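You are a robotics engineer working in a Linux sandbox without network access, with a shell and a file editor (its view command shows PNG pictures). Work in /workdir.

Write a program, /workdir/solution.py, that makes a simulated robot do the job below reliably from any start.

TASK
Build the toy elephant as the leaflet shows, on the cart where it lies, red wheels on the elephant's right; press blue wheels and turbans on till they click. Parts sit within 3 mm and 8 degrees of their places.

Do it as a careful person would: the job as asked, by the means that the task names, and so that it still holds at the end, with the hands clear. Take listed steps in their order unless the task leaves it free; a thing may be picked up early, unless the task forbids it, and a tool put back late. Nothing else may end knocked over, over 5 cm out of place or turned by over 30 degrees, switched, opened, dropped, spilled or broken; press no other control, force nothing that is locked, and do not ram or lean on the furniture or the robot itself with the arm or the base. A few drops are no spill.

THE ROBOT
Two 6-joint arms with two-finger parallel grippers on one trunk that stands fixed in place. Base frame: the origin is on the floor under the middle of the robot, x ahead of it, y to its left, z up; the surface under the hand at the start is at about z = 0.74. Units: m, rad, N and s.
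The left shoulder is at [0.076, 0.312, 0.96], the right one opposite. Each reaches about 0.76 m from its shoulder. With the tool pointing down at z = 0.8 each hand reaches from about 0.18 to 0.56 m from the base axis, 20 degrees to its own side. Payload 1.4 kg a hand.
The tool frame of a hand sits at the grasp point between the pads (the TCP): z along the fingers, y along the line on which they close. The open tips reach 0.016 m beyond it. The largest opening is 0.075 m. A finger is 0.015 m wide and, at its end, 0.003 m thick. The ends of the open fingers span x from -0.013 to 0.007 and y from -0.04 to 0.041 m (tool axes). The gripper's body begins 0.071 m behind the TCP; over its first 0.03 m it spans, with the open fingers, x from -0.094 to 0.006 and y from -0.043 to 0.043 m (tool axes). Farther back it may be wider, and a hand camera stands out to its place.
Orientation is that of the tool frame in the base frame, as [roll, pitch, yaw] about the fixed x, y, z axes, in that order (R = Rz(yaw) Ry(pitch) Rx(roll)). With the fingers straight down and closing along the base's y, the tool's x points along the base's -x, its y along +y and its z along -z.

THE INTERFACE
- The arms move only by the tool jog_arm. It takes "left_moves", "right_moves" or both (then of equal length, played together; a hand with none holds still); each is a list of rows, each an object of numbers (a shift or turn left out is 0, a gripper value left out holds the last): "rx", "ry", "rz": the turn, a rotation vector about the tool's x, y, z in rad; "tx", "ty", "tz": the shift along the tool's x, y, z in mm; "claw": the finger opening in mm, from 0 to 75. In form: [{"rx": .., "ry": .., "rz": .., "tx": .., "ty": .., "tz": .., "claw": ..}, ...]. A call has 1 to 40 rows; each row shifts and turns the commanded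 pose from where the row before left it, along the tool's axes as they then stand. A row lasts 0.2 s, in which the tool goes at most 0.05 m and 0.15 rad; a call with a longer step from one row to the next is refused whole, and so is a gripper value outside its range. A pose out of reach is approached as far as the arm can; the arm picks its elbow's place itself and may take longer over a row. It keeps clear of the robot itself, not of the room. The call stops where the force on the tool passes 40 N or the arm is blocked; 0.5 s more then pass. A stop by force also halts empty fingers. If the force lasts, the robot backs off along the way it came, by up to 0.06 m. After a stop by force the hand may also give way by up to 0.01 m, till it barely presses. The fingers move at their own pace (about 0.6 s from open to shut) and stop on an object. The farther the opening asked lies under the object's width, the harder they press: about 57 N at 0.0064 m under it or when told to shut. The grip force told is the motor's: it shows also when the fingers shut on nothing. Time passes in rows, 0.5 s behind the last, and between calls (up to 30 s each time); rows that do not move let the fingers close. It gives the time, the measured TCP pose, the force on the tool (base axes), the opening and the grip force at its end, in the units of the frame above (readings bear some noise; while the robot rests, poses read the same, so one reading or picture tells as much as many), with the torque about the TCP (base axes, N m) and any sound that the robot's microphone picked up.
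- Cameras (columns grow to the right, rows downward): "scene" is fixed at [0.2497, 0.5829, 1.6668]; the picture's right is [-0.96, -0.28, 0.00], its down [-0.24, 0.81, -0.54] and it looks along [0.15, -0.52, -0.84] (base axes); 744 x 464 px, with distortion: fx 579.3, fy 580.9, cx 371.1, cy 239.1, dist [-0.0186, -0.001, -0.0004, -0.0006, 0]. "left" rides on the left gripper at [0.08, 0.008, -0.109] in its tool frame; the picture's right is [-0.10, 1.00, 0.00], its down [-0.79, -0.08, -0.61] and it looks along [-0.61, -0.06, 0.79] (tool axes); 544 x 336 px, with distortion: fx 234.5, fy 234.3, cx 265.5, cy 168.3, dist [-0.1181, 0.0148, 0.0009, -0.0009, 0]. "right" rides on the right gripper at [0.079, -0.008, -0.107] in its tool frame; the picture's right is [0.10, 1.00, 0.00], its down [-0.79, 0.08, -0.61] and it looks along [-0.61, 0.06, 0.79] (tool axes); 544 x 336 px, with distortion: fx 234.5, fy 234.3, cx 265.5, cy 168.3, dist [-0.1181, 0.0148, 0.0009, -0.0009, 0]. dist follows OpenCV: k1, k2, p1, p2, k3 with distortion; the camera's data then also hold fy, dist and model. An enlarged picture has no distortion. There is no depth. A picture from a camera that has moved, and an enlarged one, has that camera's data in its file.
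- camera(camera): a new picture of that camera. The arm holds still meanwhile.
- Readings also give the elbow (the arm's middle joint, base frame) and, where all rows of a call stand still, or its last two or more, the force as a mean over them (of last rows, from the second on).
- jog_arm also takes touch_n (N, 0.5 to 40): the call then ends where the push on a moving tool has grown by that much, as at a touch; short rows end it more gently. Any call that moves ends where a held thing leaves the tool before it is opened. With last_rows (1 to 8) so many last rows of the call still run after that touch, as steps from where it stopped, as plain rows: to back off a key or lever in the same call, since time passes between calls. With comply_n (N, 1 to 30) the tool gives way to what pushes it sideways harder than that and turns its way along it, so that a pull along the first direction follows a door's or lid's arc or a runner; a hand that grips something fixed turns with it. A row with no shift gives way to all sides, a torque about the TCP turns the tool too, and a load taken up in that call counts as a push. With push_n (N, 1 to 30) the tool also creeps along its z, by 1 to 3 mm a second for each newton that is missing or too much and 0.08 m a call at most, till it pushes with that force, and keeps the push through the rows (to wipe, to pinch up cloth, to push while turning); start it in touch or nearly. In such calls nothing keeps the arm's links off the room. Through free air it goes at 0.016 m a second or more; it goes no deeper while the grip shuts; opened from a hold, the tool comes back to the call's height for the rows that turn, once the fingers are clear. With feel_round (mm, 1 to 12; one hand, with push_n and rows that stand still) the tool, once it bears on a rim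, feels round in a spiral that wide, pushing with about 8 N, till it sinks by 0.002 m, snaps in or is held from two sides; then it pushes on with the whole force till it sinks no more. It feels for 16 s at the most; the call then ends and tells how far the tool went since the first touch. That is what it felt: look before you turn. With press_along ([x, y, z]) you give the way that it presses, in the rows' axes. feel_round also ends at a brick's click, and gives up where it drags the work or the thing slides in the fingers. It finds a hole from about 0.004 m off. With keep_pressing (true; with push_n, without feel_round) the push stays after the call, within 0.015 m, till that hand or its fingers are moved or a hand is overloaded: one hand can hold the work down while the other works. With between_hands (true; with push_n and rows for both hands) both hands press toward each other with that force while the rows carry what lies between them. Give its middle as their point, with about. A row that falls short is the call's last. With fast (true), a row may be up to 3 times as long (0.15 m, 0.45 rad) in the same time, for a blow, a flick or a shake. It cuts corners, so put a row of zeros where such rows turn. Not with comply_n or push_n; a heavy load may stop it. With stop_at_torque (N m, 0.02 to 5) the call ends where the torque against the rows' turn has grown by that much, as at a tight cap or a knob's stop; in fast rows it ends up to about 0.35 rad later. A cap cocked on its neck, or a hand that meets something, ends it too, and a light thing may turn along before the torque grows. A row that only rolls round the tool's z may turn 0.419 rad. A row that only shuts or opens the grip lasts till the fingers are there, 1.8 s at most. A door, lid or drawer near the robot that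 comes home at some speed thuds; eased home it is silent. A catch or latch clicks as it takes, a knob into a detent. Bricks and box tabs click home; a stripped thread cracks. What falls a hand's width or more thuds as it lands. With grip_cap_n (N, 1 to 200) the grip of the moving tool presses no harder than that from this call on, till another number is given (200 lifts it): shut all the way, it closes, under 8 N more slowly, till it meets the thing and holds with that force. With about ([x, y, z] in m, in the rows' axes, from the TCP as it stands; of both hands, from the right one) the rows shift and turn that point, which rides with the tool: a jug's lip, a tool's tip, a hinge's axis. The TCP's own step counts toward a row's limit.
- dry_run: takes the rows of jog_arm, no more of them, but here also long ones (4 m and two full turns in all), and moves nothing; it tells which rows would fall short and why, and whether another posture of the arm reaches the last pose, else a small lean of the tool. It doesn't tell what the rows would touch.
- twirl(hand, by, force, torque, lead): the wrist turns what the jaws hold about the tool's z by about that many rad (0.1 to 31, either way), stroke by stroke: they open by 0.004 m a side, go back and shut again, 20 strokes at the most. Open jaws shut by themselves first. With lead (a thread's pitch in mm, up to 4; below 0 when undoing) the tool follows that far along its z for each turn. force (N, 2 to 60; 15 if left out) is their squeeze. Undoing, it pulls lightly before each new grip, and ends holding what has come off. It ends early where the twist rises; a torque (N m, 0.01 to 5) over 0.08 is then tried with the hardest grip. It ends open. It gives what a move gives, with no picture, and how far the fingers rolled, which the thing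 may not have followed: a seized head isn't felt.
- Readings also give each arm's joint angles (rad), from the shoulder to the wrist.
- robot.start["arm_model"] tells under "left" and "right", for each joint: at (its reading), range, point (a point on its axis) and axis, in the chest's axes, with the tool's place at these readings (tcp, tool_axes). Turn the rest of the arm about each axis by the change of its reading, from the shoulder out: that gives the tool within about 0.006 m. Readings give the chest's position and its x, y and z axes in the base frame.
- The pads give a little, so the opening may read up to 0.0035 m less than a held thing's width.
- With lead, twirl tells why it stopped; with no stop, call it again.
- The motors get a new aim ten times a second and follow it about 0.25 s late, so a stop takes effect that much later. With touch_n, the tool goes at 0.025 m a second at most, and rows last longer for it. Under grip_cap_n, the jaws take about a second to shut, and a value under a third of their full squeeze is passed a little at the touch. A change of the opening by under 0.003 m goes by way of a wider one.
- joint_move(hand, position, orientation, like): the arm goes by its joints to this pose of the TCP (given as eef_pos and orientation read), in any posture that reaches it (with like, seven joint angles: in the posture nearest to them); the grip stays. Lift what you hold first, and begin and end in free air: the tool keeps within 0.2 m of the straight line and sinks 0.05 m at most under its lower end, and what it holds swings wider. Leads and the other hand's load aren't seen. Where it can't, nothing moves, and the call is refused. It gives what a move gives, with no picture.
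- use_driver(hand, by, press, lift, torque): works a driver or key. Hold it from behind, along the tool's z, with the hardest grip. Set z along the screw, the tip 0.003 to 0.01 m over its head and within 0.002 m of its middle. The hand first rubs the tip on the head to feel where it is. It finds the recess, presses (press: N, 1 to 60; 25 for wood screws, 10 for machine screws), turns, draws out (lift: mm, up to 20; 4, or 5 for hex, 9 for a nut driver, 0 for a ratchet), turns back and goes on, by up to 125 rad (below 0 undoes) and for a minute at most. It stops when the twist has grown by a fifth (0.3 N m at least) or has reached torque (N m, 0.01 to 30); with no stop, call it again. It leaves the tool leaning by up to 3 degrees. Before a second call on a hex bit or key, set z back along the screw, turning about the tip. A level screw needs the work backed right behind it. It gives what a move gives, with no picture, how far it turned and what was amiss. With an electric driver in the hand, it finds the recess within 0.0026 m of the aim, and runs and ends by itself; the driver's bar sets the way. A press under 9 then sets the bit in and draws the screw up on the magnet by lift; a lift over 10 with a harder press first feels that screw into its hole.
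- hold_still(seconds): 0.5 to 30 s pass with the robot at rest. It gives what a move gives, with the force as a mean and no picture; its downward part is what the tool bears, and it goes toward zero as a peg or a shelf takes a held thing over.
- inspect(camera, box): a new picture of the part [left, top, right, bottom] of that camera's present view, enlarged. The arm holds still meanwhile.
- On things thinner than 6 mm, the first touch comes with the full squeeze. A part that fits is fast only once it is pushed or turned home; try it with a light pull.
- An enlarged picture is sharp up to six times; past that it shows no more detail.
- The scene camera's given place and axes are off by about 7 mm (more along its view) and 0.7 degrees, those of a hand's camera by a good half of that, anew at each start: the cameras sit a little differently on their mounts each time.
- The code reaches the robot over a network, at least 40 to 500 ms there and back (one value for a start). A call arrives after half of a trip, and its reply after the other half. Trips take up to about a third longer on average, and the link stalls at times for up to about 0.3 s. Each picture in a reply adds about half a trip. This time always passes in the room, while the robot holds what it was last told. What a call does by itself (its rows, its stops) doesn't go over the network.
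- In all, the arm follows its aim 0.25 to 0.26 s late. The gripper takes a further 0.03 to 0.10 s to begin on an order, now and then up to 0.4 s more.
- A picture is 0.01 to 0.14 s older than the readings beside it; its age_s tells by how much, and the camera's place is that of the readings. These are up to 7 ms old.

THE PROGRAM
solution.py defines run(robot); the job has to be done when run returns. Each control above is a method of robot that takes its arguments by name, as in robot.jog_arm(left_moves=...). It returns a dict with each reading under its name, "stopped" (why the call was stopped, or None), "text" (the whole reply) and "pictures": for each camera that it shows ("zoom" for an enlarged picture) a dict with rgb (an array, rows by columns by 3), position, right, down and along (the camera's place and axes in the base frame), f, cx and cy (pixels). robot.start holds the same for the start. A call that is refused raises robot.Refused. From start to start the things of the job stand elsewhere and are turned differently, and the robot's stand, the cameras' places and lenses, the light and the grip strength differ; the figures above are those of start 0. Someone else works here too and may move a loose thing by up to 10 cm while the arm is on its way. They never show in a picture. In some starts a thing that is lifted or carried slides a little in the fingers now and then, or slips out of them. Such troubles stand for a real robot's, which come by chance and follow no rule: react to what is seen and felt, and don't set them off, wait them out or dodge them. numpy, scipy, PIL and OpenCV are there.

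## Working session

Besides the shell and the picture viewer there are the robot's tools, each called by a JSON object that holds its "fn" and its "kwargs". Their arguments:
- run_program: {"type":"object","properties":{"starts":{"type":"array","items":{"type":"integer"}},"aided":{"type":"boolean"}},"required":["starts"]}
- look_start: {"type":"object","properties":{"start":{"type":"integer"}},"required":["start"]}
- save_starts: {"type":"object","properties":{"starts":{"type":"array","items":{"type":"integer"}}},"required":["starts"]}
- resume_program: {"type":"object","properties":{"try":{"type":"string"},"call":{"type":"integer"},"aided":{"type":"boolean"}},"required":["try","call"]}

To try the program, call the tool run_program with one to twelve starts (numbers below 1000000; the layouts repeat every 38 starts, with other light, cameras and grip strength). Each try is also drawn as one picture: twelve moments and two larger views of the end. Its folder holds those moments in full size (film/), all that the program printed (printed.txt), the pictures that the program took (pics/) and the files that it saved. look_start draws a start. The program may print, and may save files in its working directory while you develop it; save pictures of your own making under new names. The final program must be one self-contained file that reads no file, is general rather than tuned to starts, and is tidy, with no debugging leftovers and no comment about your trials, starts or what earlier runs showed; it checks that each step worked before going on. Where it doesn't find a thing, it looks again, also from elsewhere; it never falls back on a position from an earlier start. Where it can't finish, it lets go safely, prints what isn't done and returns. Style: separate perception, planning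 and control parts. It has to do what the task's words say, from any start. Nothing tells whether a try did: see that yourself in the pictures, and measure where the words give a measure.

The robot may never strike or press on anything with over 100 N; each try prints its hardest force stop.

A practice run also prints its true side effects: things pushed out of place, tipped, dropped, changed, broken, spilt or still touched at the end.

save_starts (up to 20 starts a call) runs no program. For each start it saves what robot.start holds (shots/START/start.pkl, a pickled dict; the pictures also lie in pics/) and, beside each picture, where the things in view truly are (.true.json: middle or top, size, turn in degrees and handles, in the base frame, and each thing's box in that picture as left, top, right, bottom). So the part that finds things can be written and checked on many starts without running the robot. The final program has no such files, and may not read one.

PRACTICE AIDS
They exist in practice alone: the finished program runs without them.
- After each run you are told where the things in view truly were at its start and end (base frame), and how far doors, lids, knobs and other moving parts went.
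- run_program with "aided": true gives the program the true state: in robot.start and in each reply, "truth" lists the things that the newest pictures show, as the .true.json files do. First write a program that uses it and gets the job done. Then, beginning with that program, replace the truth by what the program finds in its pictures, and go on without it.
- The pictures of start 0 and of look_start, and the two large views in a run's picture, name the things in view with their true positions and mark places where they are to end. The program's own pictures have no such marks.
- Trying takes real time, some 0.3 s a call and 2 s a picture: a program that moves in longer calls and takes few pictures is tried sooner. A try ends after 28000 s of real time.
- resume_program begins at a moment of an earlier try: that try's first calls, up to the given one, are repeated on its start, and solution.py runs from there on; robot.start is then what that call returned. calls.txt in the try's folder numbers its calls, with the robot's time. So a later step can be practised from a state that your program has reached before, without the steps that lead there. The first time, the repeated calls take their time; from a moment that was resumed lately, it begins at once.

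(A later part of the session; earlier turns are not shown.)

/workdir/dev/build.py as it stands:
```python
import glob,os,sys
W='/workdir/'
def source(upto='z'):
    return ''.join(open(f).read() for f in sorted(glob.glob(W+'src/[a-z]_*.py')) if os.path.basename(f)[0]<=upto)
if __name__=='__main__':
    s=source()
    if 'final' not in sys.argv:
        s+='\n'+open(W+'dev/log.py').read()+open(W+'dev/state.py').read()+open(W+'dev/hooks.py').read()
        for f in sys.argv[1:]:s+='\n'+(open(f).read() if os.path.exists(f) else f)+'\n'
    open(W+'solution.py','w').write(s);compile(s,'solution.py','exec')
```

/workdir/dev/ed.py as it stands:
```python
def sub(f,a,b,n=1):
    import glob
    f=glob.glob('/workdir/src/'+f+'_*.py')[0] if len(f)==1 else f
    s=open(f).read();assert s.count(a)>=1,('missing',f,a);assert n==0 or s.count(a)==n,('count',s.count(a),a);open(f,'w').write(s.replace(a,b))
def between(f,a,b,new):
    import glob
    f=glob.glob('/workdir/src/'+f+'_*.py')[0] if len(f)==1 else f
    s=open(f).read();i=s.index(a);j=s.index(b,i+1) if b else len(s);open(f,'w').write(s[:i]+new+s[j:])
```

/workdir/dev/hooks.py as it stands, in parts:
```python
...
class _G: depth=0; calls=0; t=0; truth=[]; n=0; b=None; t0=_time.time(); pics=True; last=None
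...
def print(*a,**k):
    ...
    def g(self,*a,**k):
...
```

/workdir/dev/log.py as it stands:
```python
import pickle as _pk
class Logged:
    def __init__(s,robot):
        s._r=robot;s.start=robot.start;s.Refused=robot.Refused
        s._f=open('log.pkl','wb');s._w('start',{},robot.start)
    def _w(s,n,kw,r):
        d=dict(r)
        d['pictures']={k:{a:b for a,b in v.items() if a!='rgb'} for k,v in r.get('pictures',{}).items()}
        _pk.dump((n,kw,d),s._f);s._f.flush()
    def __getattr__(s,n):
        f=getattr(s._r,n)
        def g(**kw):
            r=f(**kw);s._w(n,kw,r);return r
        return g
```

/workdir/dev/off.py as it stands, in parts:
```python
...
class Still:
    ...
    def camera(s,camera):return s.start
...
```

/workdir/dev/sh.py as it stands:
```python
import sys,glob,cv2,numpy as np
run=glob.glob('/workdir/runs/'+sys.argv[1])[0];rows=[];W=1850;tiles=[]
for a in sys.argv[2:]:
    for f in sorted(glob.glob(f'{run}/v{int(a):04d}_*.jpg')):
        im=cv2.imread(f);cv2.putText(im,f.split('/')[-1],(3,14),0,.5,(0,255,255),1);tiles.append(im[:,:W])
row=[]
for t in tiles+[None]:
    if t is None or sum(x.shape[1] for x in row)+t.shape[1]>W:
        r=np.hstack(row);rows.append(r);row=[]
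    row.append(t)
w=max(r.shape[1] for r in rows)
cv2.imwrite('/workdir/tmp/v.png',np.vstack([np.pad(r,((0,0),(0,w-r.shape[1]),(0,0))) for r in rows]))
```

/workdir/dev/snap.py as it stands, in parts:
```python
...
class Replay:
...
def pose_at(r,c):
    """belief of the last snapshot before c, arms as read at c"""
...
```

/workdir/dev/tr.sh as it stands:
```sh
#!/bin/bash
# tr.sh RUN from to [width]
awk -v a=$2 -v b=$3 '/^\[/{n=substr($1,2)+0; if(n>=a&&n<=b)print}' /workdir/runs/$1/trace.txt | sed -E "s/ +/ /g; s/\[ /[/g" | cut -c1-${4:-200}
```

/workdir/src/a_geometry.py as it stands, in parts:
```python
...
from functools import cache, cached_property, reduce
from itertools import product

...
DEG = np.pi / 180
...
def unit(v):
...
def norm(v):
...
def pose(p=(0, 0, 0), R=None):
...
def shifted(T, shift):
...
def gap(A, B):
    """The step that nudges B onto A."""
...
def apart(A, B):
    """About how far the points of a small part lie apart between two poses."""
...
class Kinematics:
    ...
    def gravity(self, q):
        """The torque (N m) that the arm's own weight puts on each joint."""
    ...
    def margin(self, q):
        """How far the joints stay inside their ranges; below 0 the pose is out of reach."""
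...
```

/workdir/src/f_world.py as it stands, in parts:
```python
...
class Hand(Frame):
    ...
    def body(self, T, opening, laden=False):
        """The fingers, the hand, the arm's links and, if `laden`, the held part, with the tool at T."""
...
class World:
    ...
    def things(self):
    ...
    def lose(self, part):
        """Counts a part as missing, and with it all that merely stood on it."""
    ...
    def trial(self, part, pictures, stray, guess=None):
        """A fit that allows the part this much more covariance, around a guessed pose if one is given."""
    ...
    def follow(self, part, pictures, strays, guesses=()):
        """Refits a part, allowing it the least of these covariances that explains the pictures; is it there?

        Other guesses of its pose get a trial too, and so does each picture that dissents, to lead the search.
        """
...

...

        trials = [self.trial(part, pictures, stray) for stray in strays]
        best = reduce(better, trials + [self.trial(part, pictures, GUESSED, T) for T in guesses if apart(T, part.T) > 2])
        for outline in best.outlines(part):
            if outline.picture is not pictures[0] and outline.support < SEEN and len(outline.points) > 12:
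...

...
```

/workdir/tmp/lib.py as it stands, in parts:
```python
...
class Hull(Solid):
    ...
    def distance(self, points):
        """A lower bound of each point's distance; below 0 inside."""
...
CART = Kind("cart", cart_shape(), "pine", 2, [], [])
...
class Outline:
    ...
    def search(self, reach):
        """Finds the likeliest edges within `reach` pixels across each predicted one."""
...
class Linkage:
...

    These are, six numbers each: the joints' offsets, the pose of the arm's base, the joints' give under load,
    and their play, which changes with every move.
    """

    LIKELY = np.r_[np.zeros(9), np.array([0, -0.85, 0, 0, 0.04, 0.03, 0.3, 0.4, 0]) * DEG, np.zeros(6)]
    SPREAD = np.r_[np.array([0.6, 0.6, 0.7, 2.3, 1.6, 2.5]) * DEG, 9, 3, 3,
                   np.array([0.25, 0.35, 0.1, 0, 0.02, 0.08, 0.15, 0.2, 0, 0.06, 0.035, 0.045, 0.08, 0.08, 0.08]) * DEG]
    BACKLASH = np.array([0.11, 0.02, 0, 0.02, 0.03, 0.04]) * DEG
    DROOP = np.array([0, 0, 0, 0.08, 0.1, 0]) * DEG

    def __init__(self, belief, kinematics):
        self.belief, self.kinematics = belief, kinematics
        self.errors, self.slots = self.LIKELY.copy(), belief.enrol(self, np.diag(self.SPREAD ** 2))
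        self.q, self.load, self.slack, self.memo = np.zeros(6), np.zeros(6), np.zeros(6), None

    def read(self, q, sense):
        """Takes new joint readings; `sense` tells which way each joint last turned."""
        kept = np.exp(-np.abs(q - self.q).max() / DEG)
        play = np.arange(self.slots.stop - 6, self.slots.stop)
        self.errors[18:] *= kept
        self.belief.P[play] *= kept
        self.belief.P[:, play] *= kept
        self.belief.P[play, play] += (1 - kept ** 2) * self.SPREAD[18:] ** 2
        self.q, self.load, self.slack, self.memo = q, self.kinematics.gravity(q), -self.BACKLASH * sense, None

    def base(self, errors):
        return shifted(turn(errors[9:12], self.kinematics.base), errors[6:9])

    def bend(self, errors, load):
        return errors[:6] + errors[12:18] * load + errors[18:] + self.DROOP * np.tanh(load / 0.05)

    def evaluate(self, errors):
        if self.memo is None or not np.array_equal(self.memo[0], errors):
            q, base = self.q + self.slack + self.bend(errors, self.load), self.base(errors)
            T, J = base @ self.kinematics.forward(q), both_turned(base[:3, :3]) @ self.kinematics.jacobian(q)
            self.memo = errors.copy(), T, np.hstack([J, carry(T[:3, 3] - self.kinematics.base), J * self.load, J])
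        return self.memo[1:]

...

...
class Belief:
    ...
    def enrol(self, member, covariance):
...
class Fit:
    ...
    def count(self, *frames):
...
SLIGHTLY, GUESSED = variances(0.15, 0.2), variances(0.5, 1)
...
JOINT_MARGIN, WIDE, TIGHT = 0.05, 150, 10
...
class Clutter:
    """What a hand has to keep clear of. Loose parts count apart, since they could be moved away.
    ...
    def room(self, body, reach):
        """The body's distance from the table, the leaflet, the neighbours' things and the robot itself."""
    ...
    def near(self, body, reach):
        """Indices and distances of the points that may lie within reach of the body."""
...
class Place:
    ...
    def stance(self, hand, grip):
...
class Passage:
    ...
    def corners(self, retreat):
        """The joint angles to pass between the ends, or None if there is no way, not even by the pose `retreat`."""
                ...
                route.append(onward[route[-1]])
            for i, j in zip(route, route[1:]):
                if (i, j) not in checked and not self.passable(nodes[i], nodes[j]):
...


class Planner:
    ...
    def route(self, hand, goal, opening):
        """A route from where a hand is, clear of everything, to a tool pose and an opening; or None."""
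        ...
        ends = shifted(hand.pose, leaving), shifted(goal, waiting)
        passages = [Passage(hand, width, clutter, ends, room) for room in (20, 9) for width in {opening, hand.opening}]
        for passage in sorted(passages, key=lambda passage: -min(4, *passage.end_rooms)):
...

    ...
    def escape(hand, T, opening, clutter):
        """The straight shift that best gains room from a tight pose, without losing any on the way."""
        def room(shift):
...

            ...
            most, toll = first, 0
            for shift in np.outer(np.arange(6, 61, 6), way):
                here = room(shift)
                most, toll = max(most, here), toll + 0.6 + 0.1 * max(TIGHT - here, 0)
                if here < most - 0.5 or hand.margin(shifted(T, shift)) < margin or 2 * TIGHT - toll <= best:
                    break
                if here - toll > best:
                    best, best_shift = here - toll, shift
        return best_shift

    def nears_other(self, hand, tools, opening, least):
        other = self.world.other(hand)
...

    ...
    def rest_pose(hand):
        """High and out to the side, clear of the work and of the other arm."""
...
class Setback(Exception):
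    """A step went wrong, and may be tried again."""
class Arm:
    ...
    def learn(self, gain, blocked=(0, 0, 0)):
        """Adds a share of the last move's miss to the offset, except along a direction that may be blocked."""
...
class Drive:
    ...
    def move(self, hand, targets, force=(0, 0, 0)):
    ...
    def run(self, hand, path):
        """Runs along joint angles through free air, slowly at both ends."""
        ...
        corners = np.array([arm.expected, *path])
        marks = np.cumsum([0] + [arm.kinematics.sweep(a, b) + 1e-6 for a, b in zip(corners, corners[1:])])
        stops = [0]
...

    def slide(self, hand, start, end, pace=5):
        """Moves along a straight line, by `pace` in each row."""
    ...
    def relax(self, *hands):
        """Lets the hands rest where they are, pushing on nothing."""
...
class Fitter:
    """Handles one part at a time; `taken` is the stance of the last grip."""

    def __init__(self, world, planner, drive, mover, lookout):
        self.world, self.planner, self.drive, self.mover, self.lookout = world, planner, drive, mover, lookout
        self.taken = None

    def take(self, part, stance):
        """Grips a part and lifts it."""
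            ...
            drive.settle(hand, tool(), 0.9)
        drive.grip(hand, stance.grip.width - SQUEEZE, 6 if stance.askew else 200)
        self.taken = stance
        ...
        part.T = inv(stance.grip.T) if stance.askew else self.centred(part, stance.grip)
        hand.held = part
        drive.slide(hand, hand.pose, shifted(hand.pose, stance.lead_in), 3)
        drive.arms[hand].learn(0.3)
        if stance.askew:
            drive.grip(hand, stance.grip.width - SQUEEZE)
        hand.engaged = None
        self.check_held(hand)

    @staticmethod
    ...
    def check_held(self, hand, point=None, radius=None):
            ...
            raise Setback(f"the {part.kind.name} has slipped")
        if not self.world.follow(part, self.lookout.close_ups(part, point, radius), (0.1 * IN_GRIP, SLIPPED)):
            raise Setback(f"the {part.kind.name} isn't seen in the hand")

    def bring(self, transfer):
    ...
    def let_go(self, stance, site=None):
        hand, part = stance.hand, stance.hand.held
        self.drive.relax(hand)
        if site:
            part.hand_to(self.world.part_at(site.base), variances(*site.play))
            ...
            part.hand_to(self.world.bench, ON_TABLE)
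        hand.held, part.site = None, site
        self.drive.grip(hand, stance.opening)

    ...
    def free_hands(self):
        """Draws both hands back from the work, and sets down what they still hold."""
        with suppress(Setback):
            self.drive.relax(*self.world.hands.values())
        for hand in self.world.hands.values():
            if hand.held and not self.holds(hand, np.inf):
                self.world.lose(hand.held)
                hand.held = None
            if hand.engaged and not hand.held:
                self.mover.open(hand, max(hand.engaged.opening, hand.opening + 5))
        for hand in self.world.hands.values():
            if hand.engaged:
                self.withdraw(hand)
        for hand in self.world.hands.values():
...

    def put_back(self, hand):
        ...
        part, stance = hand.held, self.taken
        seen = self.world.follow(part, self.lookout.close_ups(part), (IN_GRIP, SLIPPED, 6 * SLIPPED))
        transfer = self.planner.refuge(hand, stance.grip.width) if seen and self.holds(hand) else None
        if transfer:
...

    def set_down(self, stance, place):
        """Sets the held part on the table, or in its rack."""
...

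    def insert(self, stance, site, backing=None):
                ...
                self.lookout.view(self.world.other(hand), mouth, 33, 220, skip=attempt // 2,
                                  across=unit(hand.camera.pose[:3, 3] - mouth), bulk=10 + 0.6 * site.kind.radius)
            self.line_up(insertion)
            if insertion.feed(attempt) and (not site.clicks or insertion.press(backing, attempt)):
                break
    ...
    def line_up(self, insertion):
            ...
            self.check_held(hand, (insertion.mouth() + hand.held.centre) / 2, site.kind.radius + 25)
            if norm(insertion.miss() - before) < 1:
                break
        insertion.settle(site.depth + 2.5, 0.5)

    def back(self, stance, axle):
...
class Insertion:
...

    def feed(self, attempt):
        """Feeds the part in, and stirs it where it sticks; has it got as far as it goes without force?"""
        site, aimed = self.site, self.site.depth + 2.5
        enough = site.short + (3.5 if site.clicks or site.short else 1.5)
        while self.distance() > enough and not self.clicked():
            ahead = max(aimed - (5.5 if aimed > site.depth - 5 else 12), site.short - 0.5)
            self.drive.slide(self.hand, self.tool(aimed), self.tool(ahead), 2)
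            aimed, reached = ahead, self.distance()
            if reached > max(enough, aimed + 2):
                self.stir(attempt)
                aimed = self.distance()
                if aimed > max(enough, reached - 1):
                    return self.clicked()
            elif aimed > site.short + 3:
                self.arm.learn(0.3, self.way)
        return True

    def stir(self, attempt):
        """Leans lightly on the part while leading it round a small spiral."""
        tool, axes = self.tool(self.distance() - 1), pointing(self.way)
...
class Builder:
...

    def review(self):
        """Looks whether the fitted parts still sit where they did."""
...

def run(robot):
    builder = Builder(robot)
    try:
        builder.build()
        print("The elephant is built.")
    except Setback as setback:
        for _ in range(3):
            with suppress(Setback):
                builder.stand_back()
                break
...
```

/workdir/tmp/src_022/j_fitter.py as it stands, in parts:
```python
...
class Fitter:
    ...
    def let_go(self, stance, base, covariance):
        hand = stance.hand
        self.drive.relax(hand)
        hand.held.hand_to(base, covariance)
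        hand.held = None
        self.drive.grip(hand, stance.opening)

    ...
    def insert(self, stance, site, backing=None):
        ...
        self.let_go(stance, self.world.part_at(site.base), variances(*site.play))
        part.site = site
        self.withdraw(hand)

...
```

```bash
cd /workdir && cat > tmp/e.py <<'EOF'
from ed import *
sub('f','''        trials = [self.trial(part, pictures, stray) for stray in strays]
        best = reduce(better, trials + [self.trial(part, pictures, GUESSED, T) for T in guesses if apart(T, part.T) > 2])
''','''        trials = [self.trial(part, pictures, GUESSED, T) for T in guesses if apart(T, part.T) > 2.5]
        best = reduce(better, trials + [self.trial(part, pictures, stray) for stray in strays])
''')
sub('f','Other guesses of its pose get a trial too, and so does each picture that dissents, to lead the search.','Other guesses of its pose are tried first, and each picture that dissents gets its turn to lead the search.')
# ---- fitter
sub('j','''    """Handles one part at a time; `taken` is the stance of the last grip."""''','''    """Handles one part at a time; `taken` is the stance of the last grip, and `gripped` how the part then sat."""''')
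sub('j','''        self.taken = None

    def take''','''        self.taken = self.gripped = None

    def take''')
sub('j','6 if stance.askew else 200','4 if stance.askew else 200')
sub('j','''        hand.held = part
        drive.slide(hand, hand.pose, shifted(hand.pose, stance.lead_in), 3)
        drive.arms[hand].learn(0.3)
        if stance.askew:
            drive.grip(hand, stance.grip.width - SQUEEZE)
        hand.engaged = None
        self.check_held(hand)
''','''        hand.held, self.gripped = part, part.T
        self.lift(stance)
        if stance.askew:
            drive.grip(hand, stance.grip.width - SQUEEZE)
        self.check_held(hand)
        hand.engaged, self.gripped = None, part.T

    def lift(self, stance):
        """Lifts the gripped part, pulling a little harder while it is wedged in its rack."""
        hand, start, lead = stance.hand, stance.hand.pose, stance.lead_in
        for share, further in pairwise((0, 1, 1.7, 2.5)):
            self.drive.slide(hand, shifted(start, share * lead), shifted(start, further * lead), 3)
            if gap(hand.pose, start)[:3] @ unit(lead) > norm(lead) - 7:
                return
        name = hand.held.kind.name
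        self.let_go(stance)
        raise Setback(f"the {name} is stuck")
''')
sub('a','from itertools import product','from itertools import pairwise, product')
sub('h','for a, b in zip(corners, corners[1:])','for a, b in pairwise(corners)')
sub('g','for i, j in zip(route, route[1:])','for i, j in pairwise(route)')
sub('j','''        if not self.world.follow(part, self.lookout.close_ups(part, point, radius), (0.1 * IN_GRIP, SLIPPED)):
            raise Setback(f"the {part.kind.name} isn't seen in the hand")
''','''        if not self.find_held(part, (0.1 * IN_GRIP, SLIPPED), point, radius):
            raise Setback(f"the {part.kind.name} isn't seen in the hand")

    def find_held(self, part, strays, point=None, radius=None):
        return any(self.world.follow(part, pictures, strays, [self.gripped])
                   for pictures in self.lookout.views(part, point, radius))
''')
sub('j','''        seen = self.world.follow(part, self.lookout.close_ups(part), (IN_GRIP, SLIPPED, 6 * SLIPPED))
''','''        seen = self.find_held(part, (IN_GRIP, SLIPPED, 6 * SLIPPED))
''')
sub('j','''        hand, part = stance.hand, stance.hand.held
        self.drive.relax(hand)
        if site:''','''        hand = stance.hand
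        part, hand.held = hand.held, None
        with suppress(Setback):
            self.drive.relax(hand)
        if site:''')
sub('j','''        hand.held, part.site = None, site
        self.drive.grip''','''        part.site = site
        self.drive.grip''')
sub('j','''        with suppress(Setback):
            self.drive.relax(*self.world.hands.values())
        for hand in self.world.hands.values():
            if hand.held and not self.holds(hand, np.inf):
                self.world.lose(hand.held)
                hand.held = None
            if hand.engaged and not hand.held:
''','''        for hand in self.world.hands.values():
            if hand.held and not self.holds(hand, np.inf):
                self.world.lose(hand.held)
                hand.held = None
        with suppress(Setback):
            self.drive.relax(*self.world.hands.values())
        for hand in self.world.hands.values():
            if hand.engaged and not hand.held:
''')
sub('j','''                                  across=unit(hand.camera.pose[:3, 3] - mouth), bulk=10 + 0.6 * site.kind.radius)
''','''                                  across=unit(hand.camera.pose[:3, 3] - mouth), bulk=10 + 0.6 * site.kind.radius)
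                self.check_held(hand)
''')
sub('j','''        hand, part = stance.hand, stance.hand.held
        insertion = Insertion(self.world, self.drive, stance, site)
''','''        hand, insertion = stance.hand, Insertion(self.world, self.drive, stance, site)
''')
sub('j','''            if norm(insertion.miss() - before) < 1:
                break
''','''            if norm(insertion.miss() - before) < 1:
                break
            hand.linkage.loosen()
''')
between('j','    def feed(','    def stir','''    def feed(self, attempt):
        """Feeds the part in, and stirs it where it sticks; has it got as far as it goes without force?"""
        site, aimed, stuck = self.site, self.site.depth + 2.5, np.inf
        enough = site.short + (3.5 if site.clicks or site.short else 1.5)
        while self.distance() > enough and not self.clicked():
            ahead = max(aimed - (5.5 if aimed > site.depth - 5 else 12), site.short - 0.5)
            self.drive.slide(self.hand, self.tool(aimed), self.tool(ahead), 2)
            aimed, reached = ahead, self.distance()
            if reached > max(enough, aimed + 2):
                self.stir(attempt)
                aimed = self.distance()
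                if aimed > max(enough, min(reached, stuck) - 1):
                    return self.clicked() or aimed < min(3, site.depth / 2)
                stuck = aimed
            elif aimed > site.short + 3:
                self.arm.learn(0.3, self.way)
        return True

''')
# ---- linkage: a local warp
between('e','    These are, six numbers each','    def base(','''    These are, six numbers each: the joints' offsets, the pose of the arm's base, the joints' give under load,
    their warp, which changes from one posture to another, and their play, which changes with every move.
    """

    LIKELY = np.r_[np.zeros(9), np.array([0, -0.85, 0, 0, 0.04, 0.03, 0.3, 0.4, 0]) * DEG, np.zeros(12)]
    SPREAD = np.r_[np.array([0.6, 0.6, 0.7, 2.3, 1.6, 2.5]) * DEG, 9, 3, 3,
                   np.array([0.25, 0.35, 0.1, 0, 0.02, 0.08, 0.15, 0.2, 0,
                             0.02, 0.03, 0.04, 0.1, 0.1, 0.1, 0.06, 0.03, 0.04, 0.07, 0.07, 0.07]) * DEG]
    WARP, PLAY = np.arange(18, 24), np.arange(24, 30)
    BACKLASH = np.array([0.11, 0.02, 0, 0.02, 0.03, 0.04]) * DEG
    DROOP = np.array([0, 0, 0, 0.08, 0.1, 0]) * DEG

    def __init__(self, belief, kinematics):
        self.belief, self.kinematics = belief, kinematics
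        self.errors, self.slots = self.LIKELY.copy(), belief.enrol(self, np.diag(self.SPREAD ** 2))
        self.q, self.load, self.slack, self.memo = np.zeros(6), np.zeros(6), np.zeros(6), None

    def read(self, q, sense):
        """Takes new joint readings; `sense` tells which way each joint last turned."""
        change = np.abs(q - self.q).max() / DEG
        self.fade(self.WARP, np.exp(-(change / 25) ** 2))
        self.fade(self.PLAY, np.exp(-change))
        self.q, self.load, self.slack, self.memo = q, self.kinematics.gravity(q), -self.BACKLASH * sense, None

    def fade(self, which, kept):
        slots, P = self.slots.start + which, self.belief.P
        self.errors[which] *= kept
        P[slots] *= kept
        P[:, slots] *= kept
        P[slots, slots] += (1 - kept ** 2) * self.SPREAD[which] ** 2

    def loosen(self):
        """Allows for an unusual warp in the present posture."""
        slots = self.slots.start + self.WARP
        self.belief.P[slots, slots] += 6 * self.SPREAD[self.WARP] ** 2

''')
sub('e','errors[12:18] * load + errors[18:] +','errors[12:18] * load + errors[self.WARP] + errors[self.PLAY] +')
sub('e','J * self.load, J])','J * self.load, J, J])')
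EOF
PYTHONPATH=dev python tmp/e.py; cat dev/state.py; dev/tr.sh 023_start13 150 215 200; tail -5 runs/023_start13/trace.txt | cut -c1-250
```

```text
def get_state(w):
    M=w.belief.members;S=[]
    for m in M:
        d={k:v for k,v in vars(m).items() if k in('T','errors','q','load','slack','known','opening')}
        for k in('parent','held'):
            if hasattr(m,k):d[k]=None if getattr(m,k) is None else M.index(getattr(m,k))
        if hasattr(m,'site'):d['site']=m.site and m.site.name
        if isinstance(m,Hand):d['fixed']=[f.T for f in m.fingers+m.links]
        S.append(d)
    import copy
    return copy.deepcopy((w.belief.P,S))
def set_state(w,state):
    import copy
    P,S=copy.deepcopy(state);M=w.belief.members;w.belief.P=np.pad(P,(0,len(w.belief.P)-len(P)))
    for m,d in zip(M,S):
        for k,v in d.items():
            if k in('parent','held'):v=None if v is None else M[v]
            if k=='site':v=next((s for s in SITES if s.name==v),None)
            if k=='fixed':
                for f,T in zip(m.fingers+m.links,v):f.T=T
            else:setattr(m,k,v)
        m.memo=None
[150] stir -> None 0.0 d=13.5 lat[-0.7 0. 1.3] F[-0.9 0.3 0.8]
[150] feed -> True 0.0 d=13.5 lat[-0.7 0. 1.3] F[-0.9 0.3 0.8]
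[153] back <left c0.6 z[0.22, -0.54, -0.81] x[-1. -0. -0.3] at[556. 132. 779.7] o0> axle
[158] follow -> axle True l0.83x160 s0.86x160 l0.89x160 / l0.83x160 s0.86x160 l0.89x160 err[-3.6 -1.9 0.7] sd[0.19, 0.24, 0.17]
[164] follow -> axle True l0.86x160 s0.84x160 / l0.87x160 s0.84x160 err[-4.1 -1.8 1.1] sd[0.23, 0.31, 0.19]
[164] inspect -> rear axle 0.34 [-0.2 -0.5 0.1] [0.7 -0. -1. ]
[164] ADVANCE front blue wheel t=255 real=306 cpu=32
[168] follow -> turban True r0.90x68 s0.89x114 l0.87x50 / r0.90x68 s0.91x113 l0.86x48 err[-3.9 -2.3 0.4] sd[0.22, 0.49, 0.11]
[168] next_carry front blue wheel <left c0.6 z[-0.0, -0.54, -0.84] x[-1. 0. -0.] at[399.4 131.9 780.1] o0> .
[168] next_carry -> <wheel 3.1 to front blue wheel>
[168] take wheel <right c0.1 z[-0.0, 0.41, -0.91] x[0. -0.9 -0.4] at[444.4 -81.5 777.9] o65>
[174] follow -> wheel True r0.83x160 l0.69x112 s0.83x160 r0.87x145 / r0.84x160 l0.68x113 s0.80x160 r0.86x148 err[-3.6 -2.1 0.2] sd[0.08, 0.14, 0.05]
[180] follow -> wheel True r0.71x160 l0.65x112 s0.75x160 / r0.72x160 l0.68x113 s0.77x160 err[-3.5 -2.1 0.2] sd[0.1, 0.19, 0.05]
[185] follow -> wheel True r0.75x160 l0.84x110 s0.79x160 / r0.74x160 l0.82x118 s0.81x160 err[-3.6 -2.1 0.3] sd[0.09, 0.19, 0.1] inhand[-4.3 0.1 11.2][0.913, 0.004, -0.408] w46.2
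[185] bring <wheel 3.1 to front blue wheel>
[187] follow -> wheel True r0.74x160 / r0.73x160 err[-3.9 -1.2 0.9] sd[0.19, 0.31, 0.21] inhand[-4.2 0.1 11.1][0.914, 0.004, -0.406] w46.2
[187] back <left c0.6 z[-0.0, -0.54, -0.84] x[-1. 0. -0.] at[399.4 131.9 780.1] o0> axle
[191] follow -> axle True l0.85x160 s0.81x160 l0.90x160 / l0.87x160 s0.80x160 l0.89x160 err[-3.4 -2.4 1.4] sd[0.1, 0.15, 0.11]
[195] insert <right c2.4 z[0.64, 0.41, -0.65] x[0.3 -0.9 -0.3] at[393.8 30.4 774.2] o52> front blue wheel <left c0.6 z[-0.0, -0.54, -0.84] x[-1. 0. -0.] at[399.4 131.9 780.1] o0>
[196] settle -> None 21.7 d=21.7 lat[-0.4 0. -0.1] F[-0.5 -1.8 0.3]
[197] settle -> None 16.7 d=16.7 lat[-0.4 0. -0. ] F[-0.4 -1.1 -0.2]
[198] follow -> wheel True r0.77x160 / r0.77x160 err[-3.4 -1.5 0.5] sd[0.19, 0.29, 0.19] inhand[-4.1 0.1 10.9][0.913, 0.005, -0.409] w46.2
[200] settle -> None 15.2 d=14.2 lat[-0.3 0. -0. ] F[1.6 0.7 0.5]
[202] stir -> None 0.0 d=7.1 lat[-1.7 0. -0. ] F[1. -1.2 0.1]
[204] stir -> None 0.0 d=6.9 lat[-1.8 0. -0.2] F[0.7 -2. 0.2]
[206] stir -> None 0.0 d=6.6 lat[-1.8 0. -0.4] F[1. -1.2 -0.6]
[208] stir -> None 0.0 d=6.7 lat[-1.6 0. -0.2] F[-0.1 -1.2 -0.7]
[210] stir -> None 0.0 d=7.0 lat[-1.7 0. -0.1] F[0.9 -1. -0.6]
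[212] stir -> None 0.0 d=7.0 lat[-1.8 0. -0.5] F[1. -2.1 0.6]
[214] stir -> None 0.0 d=6.7 lat[-1.7 0. -0.3] F[0.4 -1.4 -0.4]
[707]  bring <wheel 0.1 to [ 337.7 -153.9  764.4]>
[711]    follow -> wheel True r0.77x160 l0.83x160 s0.82x160 / r0.78x160 l0.83x160 s0.83x160 err[-3.2 -1.4  0.7] sd[0.1, 0.2, 0.11] inhand[-4.2  0.1 11. ][0.913, -0.0, -0.408] w46.2
[711]  set_down <right c0.1 z[0.21, -0.36, -0.91] x[-0.5  0.8 -0.4] at[ 333.4 -146.7  772.7] o65> .
[717] ## Stopped, since the hand doesn't get to its pose. Not done: front blue wheel, rear blue wheel, elephant, ears, saddle, seat, rear rider, front rider, rear turban, front turban, parasol, rear guard, front guard.
[717] END robot time 1902.9 cpu 69
```

```bash
cd /workdir && cat > tmp/e.py <<'EOF'
from ed import *
sub('j','return self.clicked() or aimed < min(3, site.depth / 2)','return self.clicked() or aimed < (site.depth - 4.5 if site.clicks else min(3, site.depth / 2))')
sub('j','''    def set_down(self, stance, place):''','''    def abandon(self, hand):
        """Lowers the held part as far as there is room under it, and lets go."""
        start, drop = hand.pose, self.planner.room_below(hand) * Z
        with suppress(Setback):
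            self.drive.slide(hand, start, shifted(start, -drop), 3)
        self.let_go(self.taken)
        self.drive.slide(hand, hand.pose, shifted(start, 20 * Z))

    def set_down(self, stance, place):''')
sub('g','''    def nears_other(''','''    def room_below(self, hand):
        clutter = Clutter(self.world, [hand.held])
        return next(drop for drop in count(0, 3)
                    if clutter.gap(hand.body(shifted(hand.pose, -drop * Z), hand.opening, laden=True), 4) < 3)

    def nears_other(''')
sub('a','from itertools import pairwise, product','from itertools import count, pairwise, product')
between('k','def run(robot):',None,'''def run(robot):
    builder = Builder(robot)
    try:
        builder.build()
        print("The elephant is built.")
    except Setback as setback:
        builder.give_up()
        print(f"Stopped, since {setback}. Not done: {', '.join(site.name for site in builder.undone())}.")
''')
sub('k','''    def review(self):''','''    def give_up(self):
        for _ in range(3):
            with suppress(Setback):
                return self.stand_back()
        for hand in self.world.hands.values():
            with suppress(Setback):
                if hand.held:
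                    self.fitter.abandon(hand)
                self.mover.park(hand)

    def review(self):''')
sub('dev/state.py','''    P,S=copy.deepcopy(state);M=w.belief.members;''','''    P,S=copy.deepcopy(state);M=w.belief.members
    for m,d in zip(M,S):
        if len(d.get('errors',()))==24:
            i=m.slots.start+18;d['errors']=np.insert(d['errors'],[18]*6,0);P=np.insert(np.insert(P,[i]*6,0,0),[i]*6,0,1);P[i:i+6,i:i+6]=np.diag(m.SPREAD[18:24]**2)
    ''')
EOF
PYTHONPATH=dev python tmp/e.py; grep -n "count\b" src/*.py | grep -v "\.count(\|def count" | cut -c1-170
```

```text
src/a_geometry.py:10:from itertools import count, pairwise, product
src/b_solids.py:28:    count = int(ends[-1] / step) + 1
src/b_solids.py:29:    at = (np.arange(count) + 0.487) * ends[-1] / count
src/d_vision.py:108:        origin, count = self.eye[:3, 3], len(rays)
src/d_vision.py:109:        depth, owners = np.full(count, np.inf), np.full(count, -1)
src/d_vision.py:110:        paints, upward = np.full(count, PAINT["table"]), np.ones(count)
src/f_world.py:286:        for label in np.flatnonzero(np.bincount(labels, minlength=1)[1:] >= 8) + 1:
src/g_plan.py:31:    """What a hand has to keep clear of. Loose parts count apart, since they could be moved away.
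src/g_plan.py:441:        What lies within `bulk` of the point doesn't count as hiding it.
src/g_plan.py:502:        return next(drop for drop in count(0, 3)
src/h_control.py:66:            count = int(max(norm(step[:3]) / 45, norm(step[3:]) / 0.14)) + 1
src/h_control.py:67:            for share in np.arange(1, count + 1) / count:
src/j_fitter.py:223:    """The last stretch of a held part's way into its site. Distances count back from where it is home."""
```

```bash
cd /workdir && cat > tmp/e.py <<'EOF'
from ed import *
sub('a','from itertools import count, pairwise, product','from itertools import pairwise, product')
sub('g','for drop in count(0, 3)','for drop in range(0, 1000, 3)')
EOF
PYTHONPATH=dev python tmp/e.py; ls shots; cd dev; (timeout 550 python t13.py 0 1 2 3 4 5 6 7 8 9 > ../tmp/o1 2>&1 &  timeout 550 python t13.py 10 11 12 13 14 15 16 17 18 19 > ../tmp/o2 2>&1; wait); cat ../tmp/o1 ../tmp/o2
```

```text
0
1
10
11
12
13
14
15
16
17
18
19
2
3
4
5
6
7
8
9
0 [433.  80.] 65s clear-sad:l0.0(0,0)> clear-rid:r0.0(0,0)> clear-par:r0.1(11,11)>
1 [483. 130.] 68s rid:l6.9(50,50)>[6s] par:r6.3(21,21)>
2 [433.  80.] 45s clear-ele:l0.0(10,10)>
3 [433.  80.] 52s clear-sad:l0.3(10,10)> par:r6.6(-1,-1)>
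4 [533. 130.] 85s clear-tur:l1.8(-10,-10)> clear-ele:l3.2(30,30)> clear-gua:l0.2(20,20)>[9s] sad:l5.0(40,40)> rid:l5.8(50,50)>[9s]
5 [433.  30.] 84s clear-tur:r4.3(-10,-10)>
6 [433.  80.] 53s par:r6.5(1,1)>
7 [483. -20.] 58s clear-tur:r2.5(20,20)> ele:l6.2(60,60)>
10 [383. 180.] 101s clear-ele:l0.0(0,0)> clear-ele:r0.0(-0,0)>[39s] gua:r5.2(-10,-10)>[6s]
11 [433.  80.] 61s clear-rid:l0.0(0,0)>
12 [433.  30.] 81s clear-sad:l0.0(10,10)> clear-par:r0.0(-1,-1)>[11s]
13 [483.  80.] 66s clear-ele:l0.2(20,20)>
14 [533.  80.] 58s clear-gua:r0.8(40,40)> par:r6.8(23,19)>
15 [433. 180.] 54s clear-ele:l0.0(10,10)> clear-rid:l0.0(0,0)>
16 [383. 130.] 68s
```

```bash
cd /workdir && python dev/build.py 'MOST_SETBACKS=3' && cd dev && cat > t44.py <<'EOF'
from snap import *
np.set_printoptions(precision=1,suppress=True,linewidth=200)
for a in sys.argv[1:]:
    run,c,name=a.split(':');r=Replay(run);w=pose_at(r,int(c));h=w.hands[name];pl=Planner(w);t=time.time()
    rt=pl.route(h,pl.rest_pose(h),h.opening);cl=Clutter(w,[h.held])
    print(a,rt and (rt.leaving,len(rt.path),[round(cl.gap(h.body(shifted(h.pose,s*rt.leaving),h.opening,True),30),1) for s in (0,.25,.5,.75,1)]),round(time.time()-t,1))
EOF
grep -n "NO PATH" ../runs/023_start8/trace.txt | head -3; python t44.py 023_start16:747:right
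```

```text
443:[735]   path -> NO PATH
444:[735]   path -> NO PATH
445:[735]   path -> NO PATH
023_start16:747:right (array([-24. , -24. ,  33.9]), 3, [np.float64(-4.7), np.float64(3.5), np.float64(10.4), np.float64(15.4), np.float64(21.2)]) 1.1
```

```bash
cd /workdir && dev/tr.sh 023_start8 715 740 220; cd dev; python t44.py 023_start8:735:right 023_start8:735:left
```

```text
[719] follow -> parasol True r0.82x160 l0.77x110 / r0.83x160 l0.78x110 err[-1.3 0.9 0.5] sd[0.17, 0.25, 0.14]
[719] inspect -> parasol 0.11 [-0.1 0. -0.2] [0.3 0.2 0. ]
[719] ADVANCE rear guard t=1323 real=1675 cpu=183
[720] next_carry rear guard None .
[720] next_carry -> <guard 0.9 to rear guard>
[720] take guard <left c0.0 z[0.0, -0.0, -1.0] x[-1. 0. -0.] at[183.5 170.8 768.5] o36>
[725] follow -> guard True r0.85x113 s0.87x36 / r0.84x113 s0.86x35 err[-1.6 -0.2 -0.2] sd[0.13, 0.18, 0.06]
[729] follow -> guard True r0.84x21 / r0.83x21 err[-1.7 -0.4 -0.2] sd[0.26, 0.28, 0.07]
[734] follow -> guard True r0.89x29 s0.79x17 / r0.86x29 s0.77x15 err[-1.7 0.1 -0.3] sd[0.2, 0.27, 0.28] inhand[0.4 0. 27.4][0.001, -0.003, -1.0] w16.5
[734] bring <guard 0.9 to rear guard>
[735] path -> NO PATH
[735] path -> NO PATH
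[735] path -> NO PATH
[735] path -> NO PATH
[735] ## Setback at the rear guard: no clear path
[736] put_back left
[736] follow -> guard False r0.83x21 / r0.89x29 s0.79x17 / r0.86x29 s0.77x15 err[-1.7 -0.5 -0.4] sd[0.35, 0.35, 0.29] inhand[0.4 0. 27.4][0.001, -0.003, -1.0] w16.5
023_start8:735:right (array([0., 0., 0.]), 1, [np.float64(30.0), np.float64(30.0), np.float64(30.0), np.float64(30.0), np.float64(30.0)]) 0.0
023_start8:735:left None 4.0
```

```bash
cd /workdir && python dev/sh.py 023_start8 725 734; cd dev; cat > t45.py <<'EOF'
from snap import *
np.set_printoptions(precision=1,suppress=True,linewidth=200)
r=Replay('023_start8');w=pose_at(r,735);h=w.hands['left'];pl=Planner(w);cl=Clutter(w,[h.held])
print(h.pose,np.degrees(h.linkage.q),w.bench.pose[:3,3]);e=pl.escape(h,h.pose,h.opening,cl);print(e)
for s in ([0,0,0],e,[0,0,20],[0,0,50],[20,0,0],[50,0,0],[100,0,0],[0,30,0],[0,0,-25]):
    b=h.body(shifted(h.pose,s),h.opening,True);i,g=cl.near(b,40)
    print(s,round(cl.room(b,40),1),round(g.min(initial=40),1),getattr(cl.things[cl.owners[i[g.argmin()]]],'kind',CART).name if len(g) else '',h.margin(shifted(h.pose,s)).round(2))
for p in w.parts:print(p.kind.name,p.centre,end=';')
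EOF
python t45.py
```

```text
[[ -1.   -0.    0.  184. ]
 [ -0.    1.   -0.  170. ]
 [ -0.   -0.   -1.  792.3]
 [  0.    0.    0.    1. ]] [ 37.2   7.2 145.8  27.9  89.2  35.3] [382.  130.4 740.2]
[0. 0. 0.]
[0, 0, 0] 7.3 7.0 elephant 0.51
[0. 0. 0.] 7.3 7.0 elephant 0.51
[0, 0, 20] 7.3 7.0 elephant 0.54
[0, 0, 50] 7.3 13.0 elephant 0.6
[20, 0, 0] 20.6 -12.4 elephant 0.57
[50, 0, 0] 24.3 -21.7 turban 0.68
[100, 0, 0] 24.2 -37.5 parasol 0.87
[0, 30, 0] -9.3 10.5 elephant 0.44
[0, 0, -25] -0.7 4.7 elephant 0.48
axle [462.1 128.8 767.5];axle [301.6 128.6 767.8];wheel [461.5  91.  767.5];wheel [301.9  90.5 767.5];ears [330.9 130.  867.4];parasol [384.7 129.9 943.5];elephant [360.3 129.7 839.3];saddle [384.9 130.  862.7];seat [384.8 130.1 893.1];rider [362.2 129.9 915.9];rider [407.  130.5 915.9];guard [ 296.2 -121.1  762. ];guard [183.9 169.9 786.1];turban [362.2 129.9 942.2];turban [407.  130.6 942.3];
```

View /workdir/tmp/v.png

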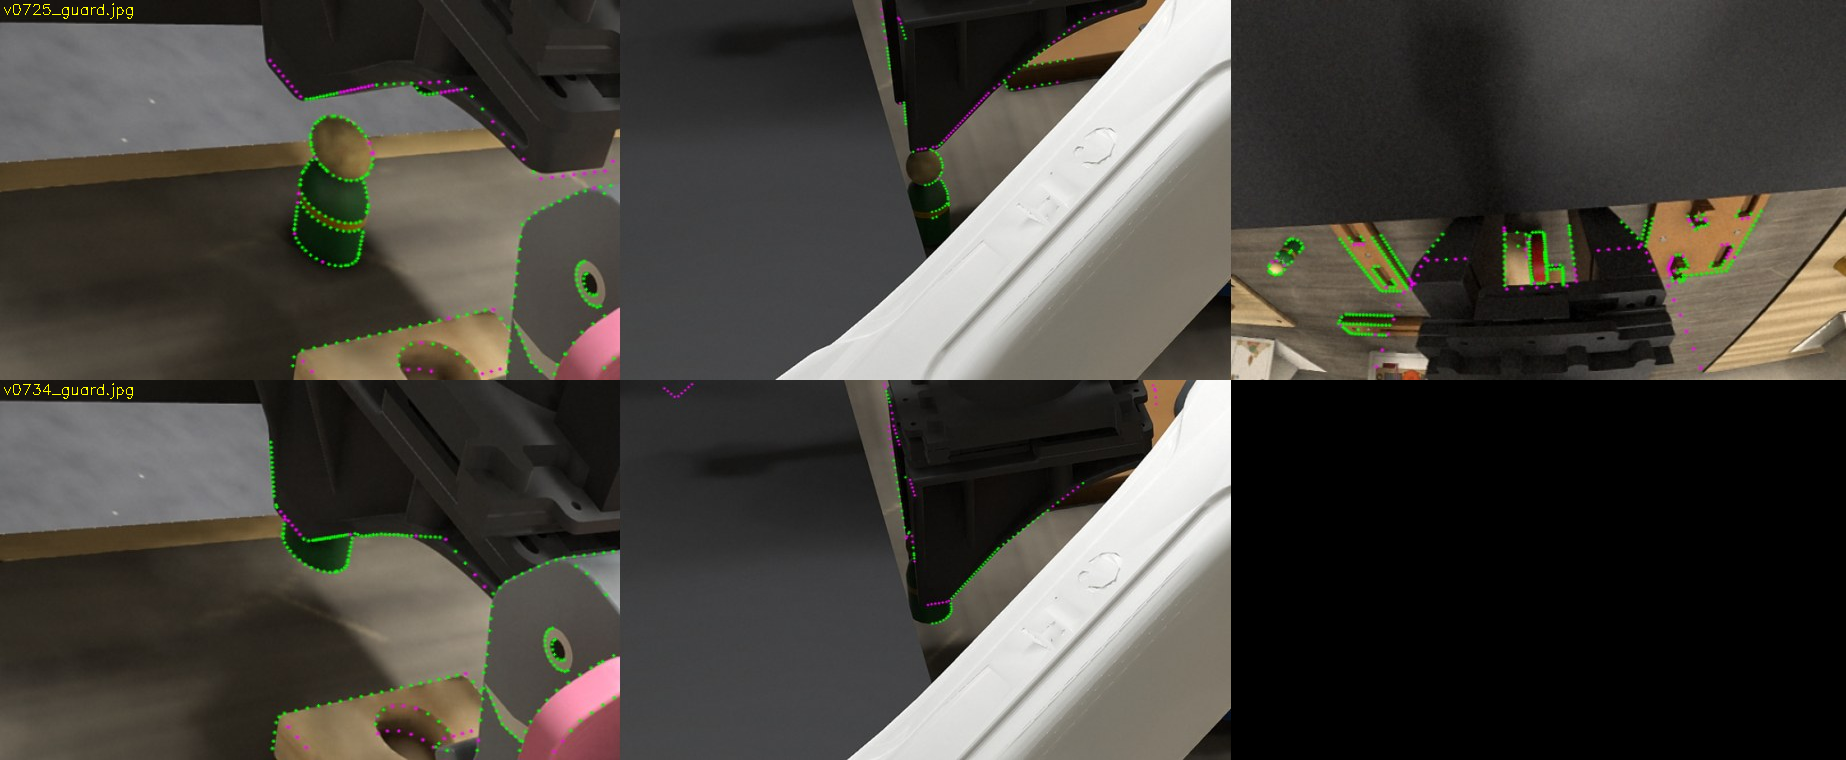

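```bash
cd /workdir && cat > tmp/e.py <<'EOF'
from ed import *
sub('g','''            for shift in np.outer(np.arange(6, 61, 6), way):
                here = room(shift)
                most, toll = max(most, here), toll + 0.6 + 0.1 * max(TIGHT - here, 0)
                if here < most - 0.5 or hand.margin(shifted(T, shift)) < margin or 2 * TIGHT - toll <= best:
                    break
                if here - toll > best:
                    best, best_shift = here - toll, shift
''','''            for shift in np.outer(np.arange(6, 140, 6), way):
                here = room(shift)
                most, toll = max(most, here), toll + 0.6 + 0.1 * max(TIGHT - here, 0)
                if here < most - 1 or hand.margin(shifted(T, shift)) < margin or 4 * TIGHT - toll <= best:
                    break
                merit = here + 2 * TIGHT * (here > TIGHT) - toll
                if merit > best:
                    best, best_shift = merit, shift
''')
sub('g','for room in (20, 9) for width','for room in (20, 9, 5) for width')
EOF
PYTHONPATH=dev python tmp/e.py; cd dev; python t44.py 023_start8:735:left 023_start16:747:right; cd ..; python dev/build.py 'MOST_SETBACKS=3'
```

```text
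023_start8:735:left (array([  0.,   0., 120.]), 3, [np.float64(7.0), np.float64(6.9), np.float64(7.3), np.float64(7.3), np.float64(20.7)]) 1.2
023_start16:747:right (array([-24. , -24. ,  33.9]), 3, [np.float64(-4.7), np.float64(3.5), np.float64(10.4), np.float64(15.4), np.float64(21.2)]) 1.0
```

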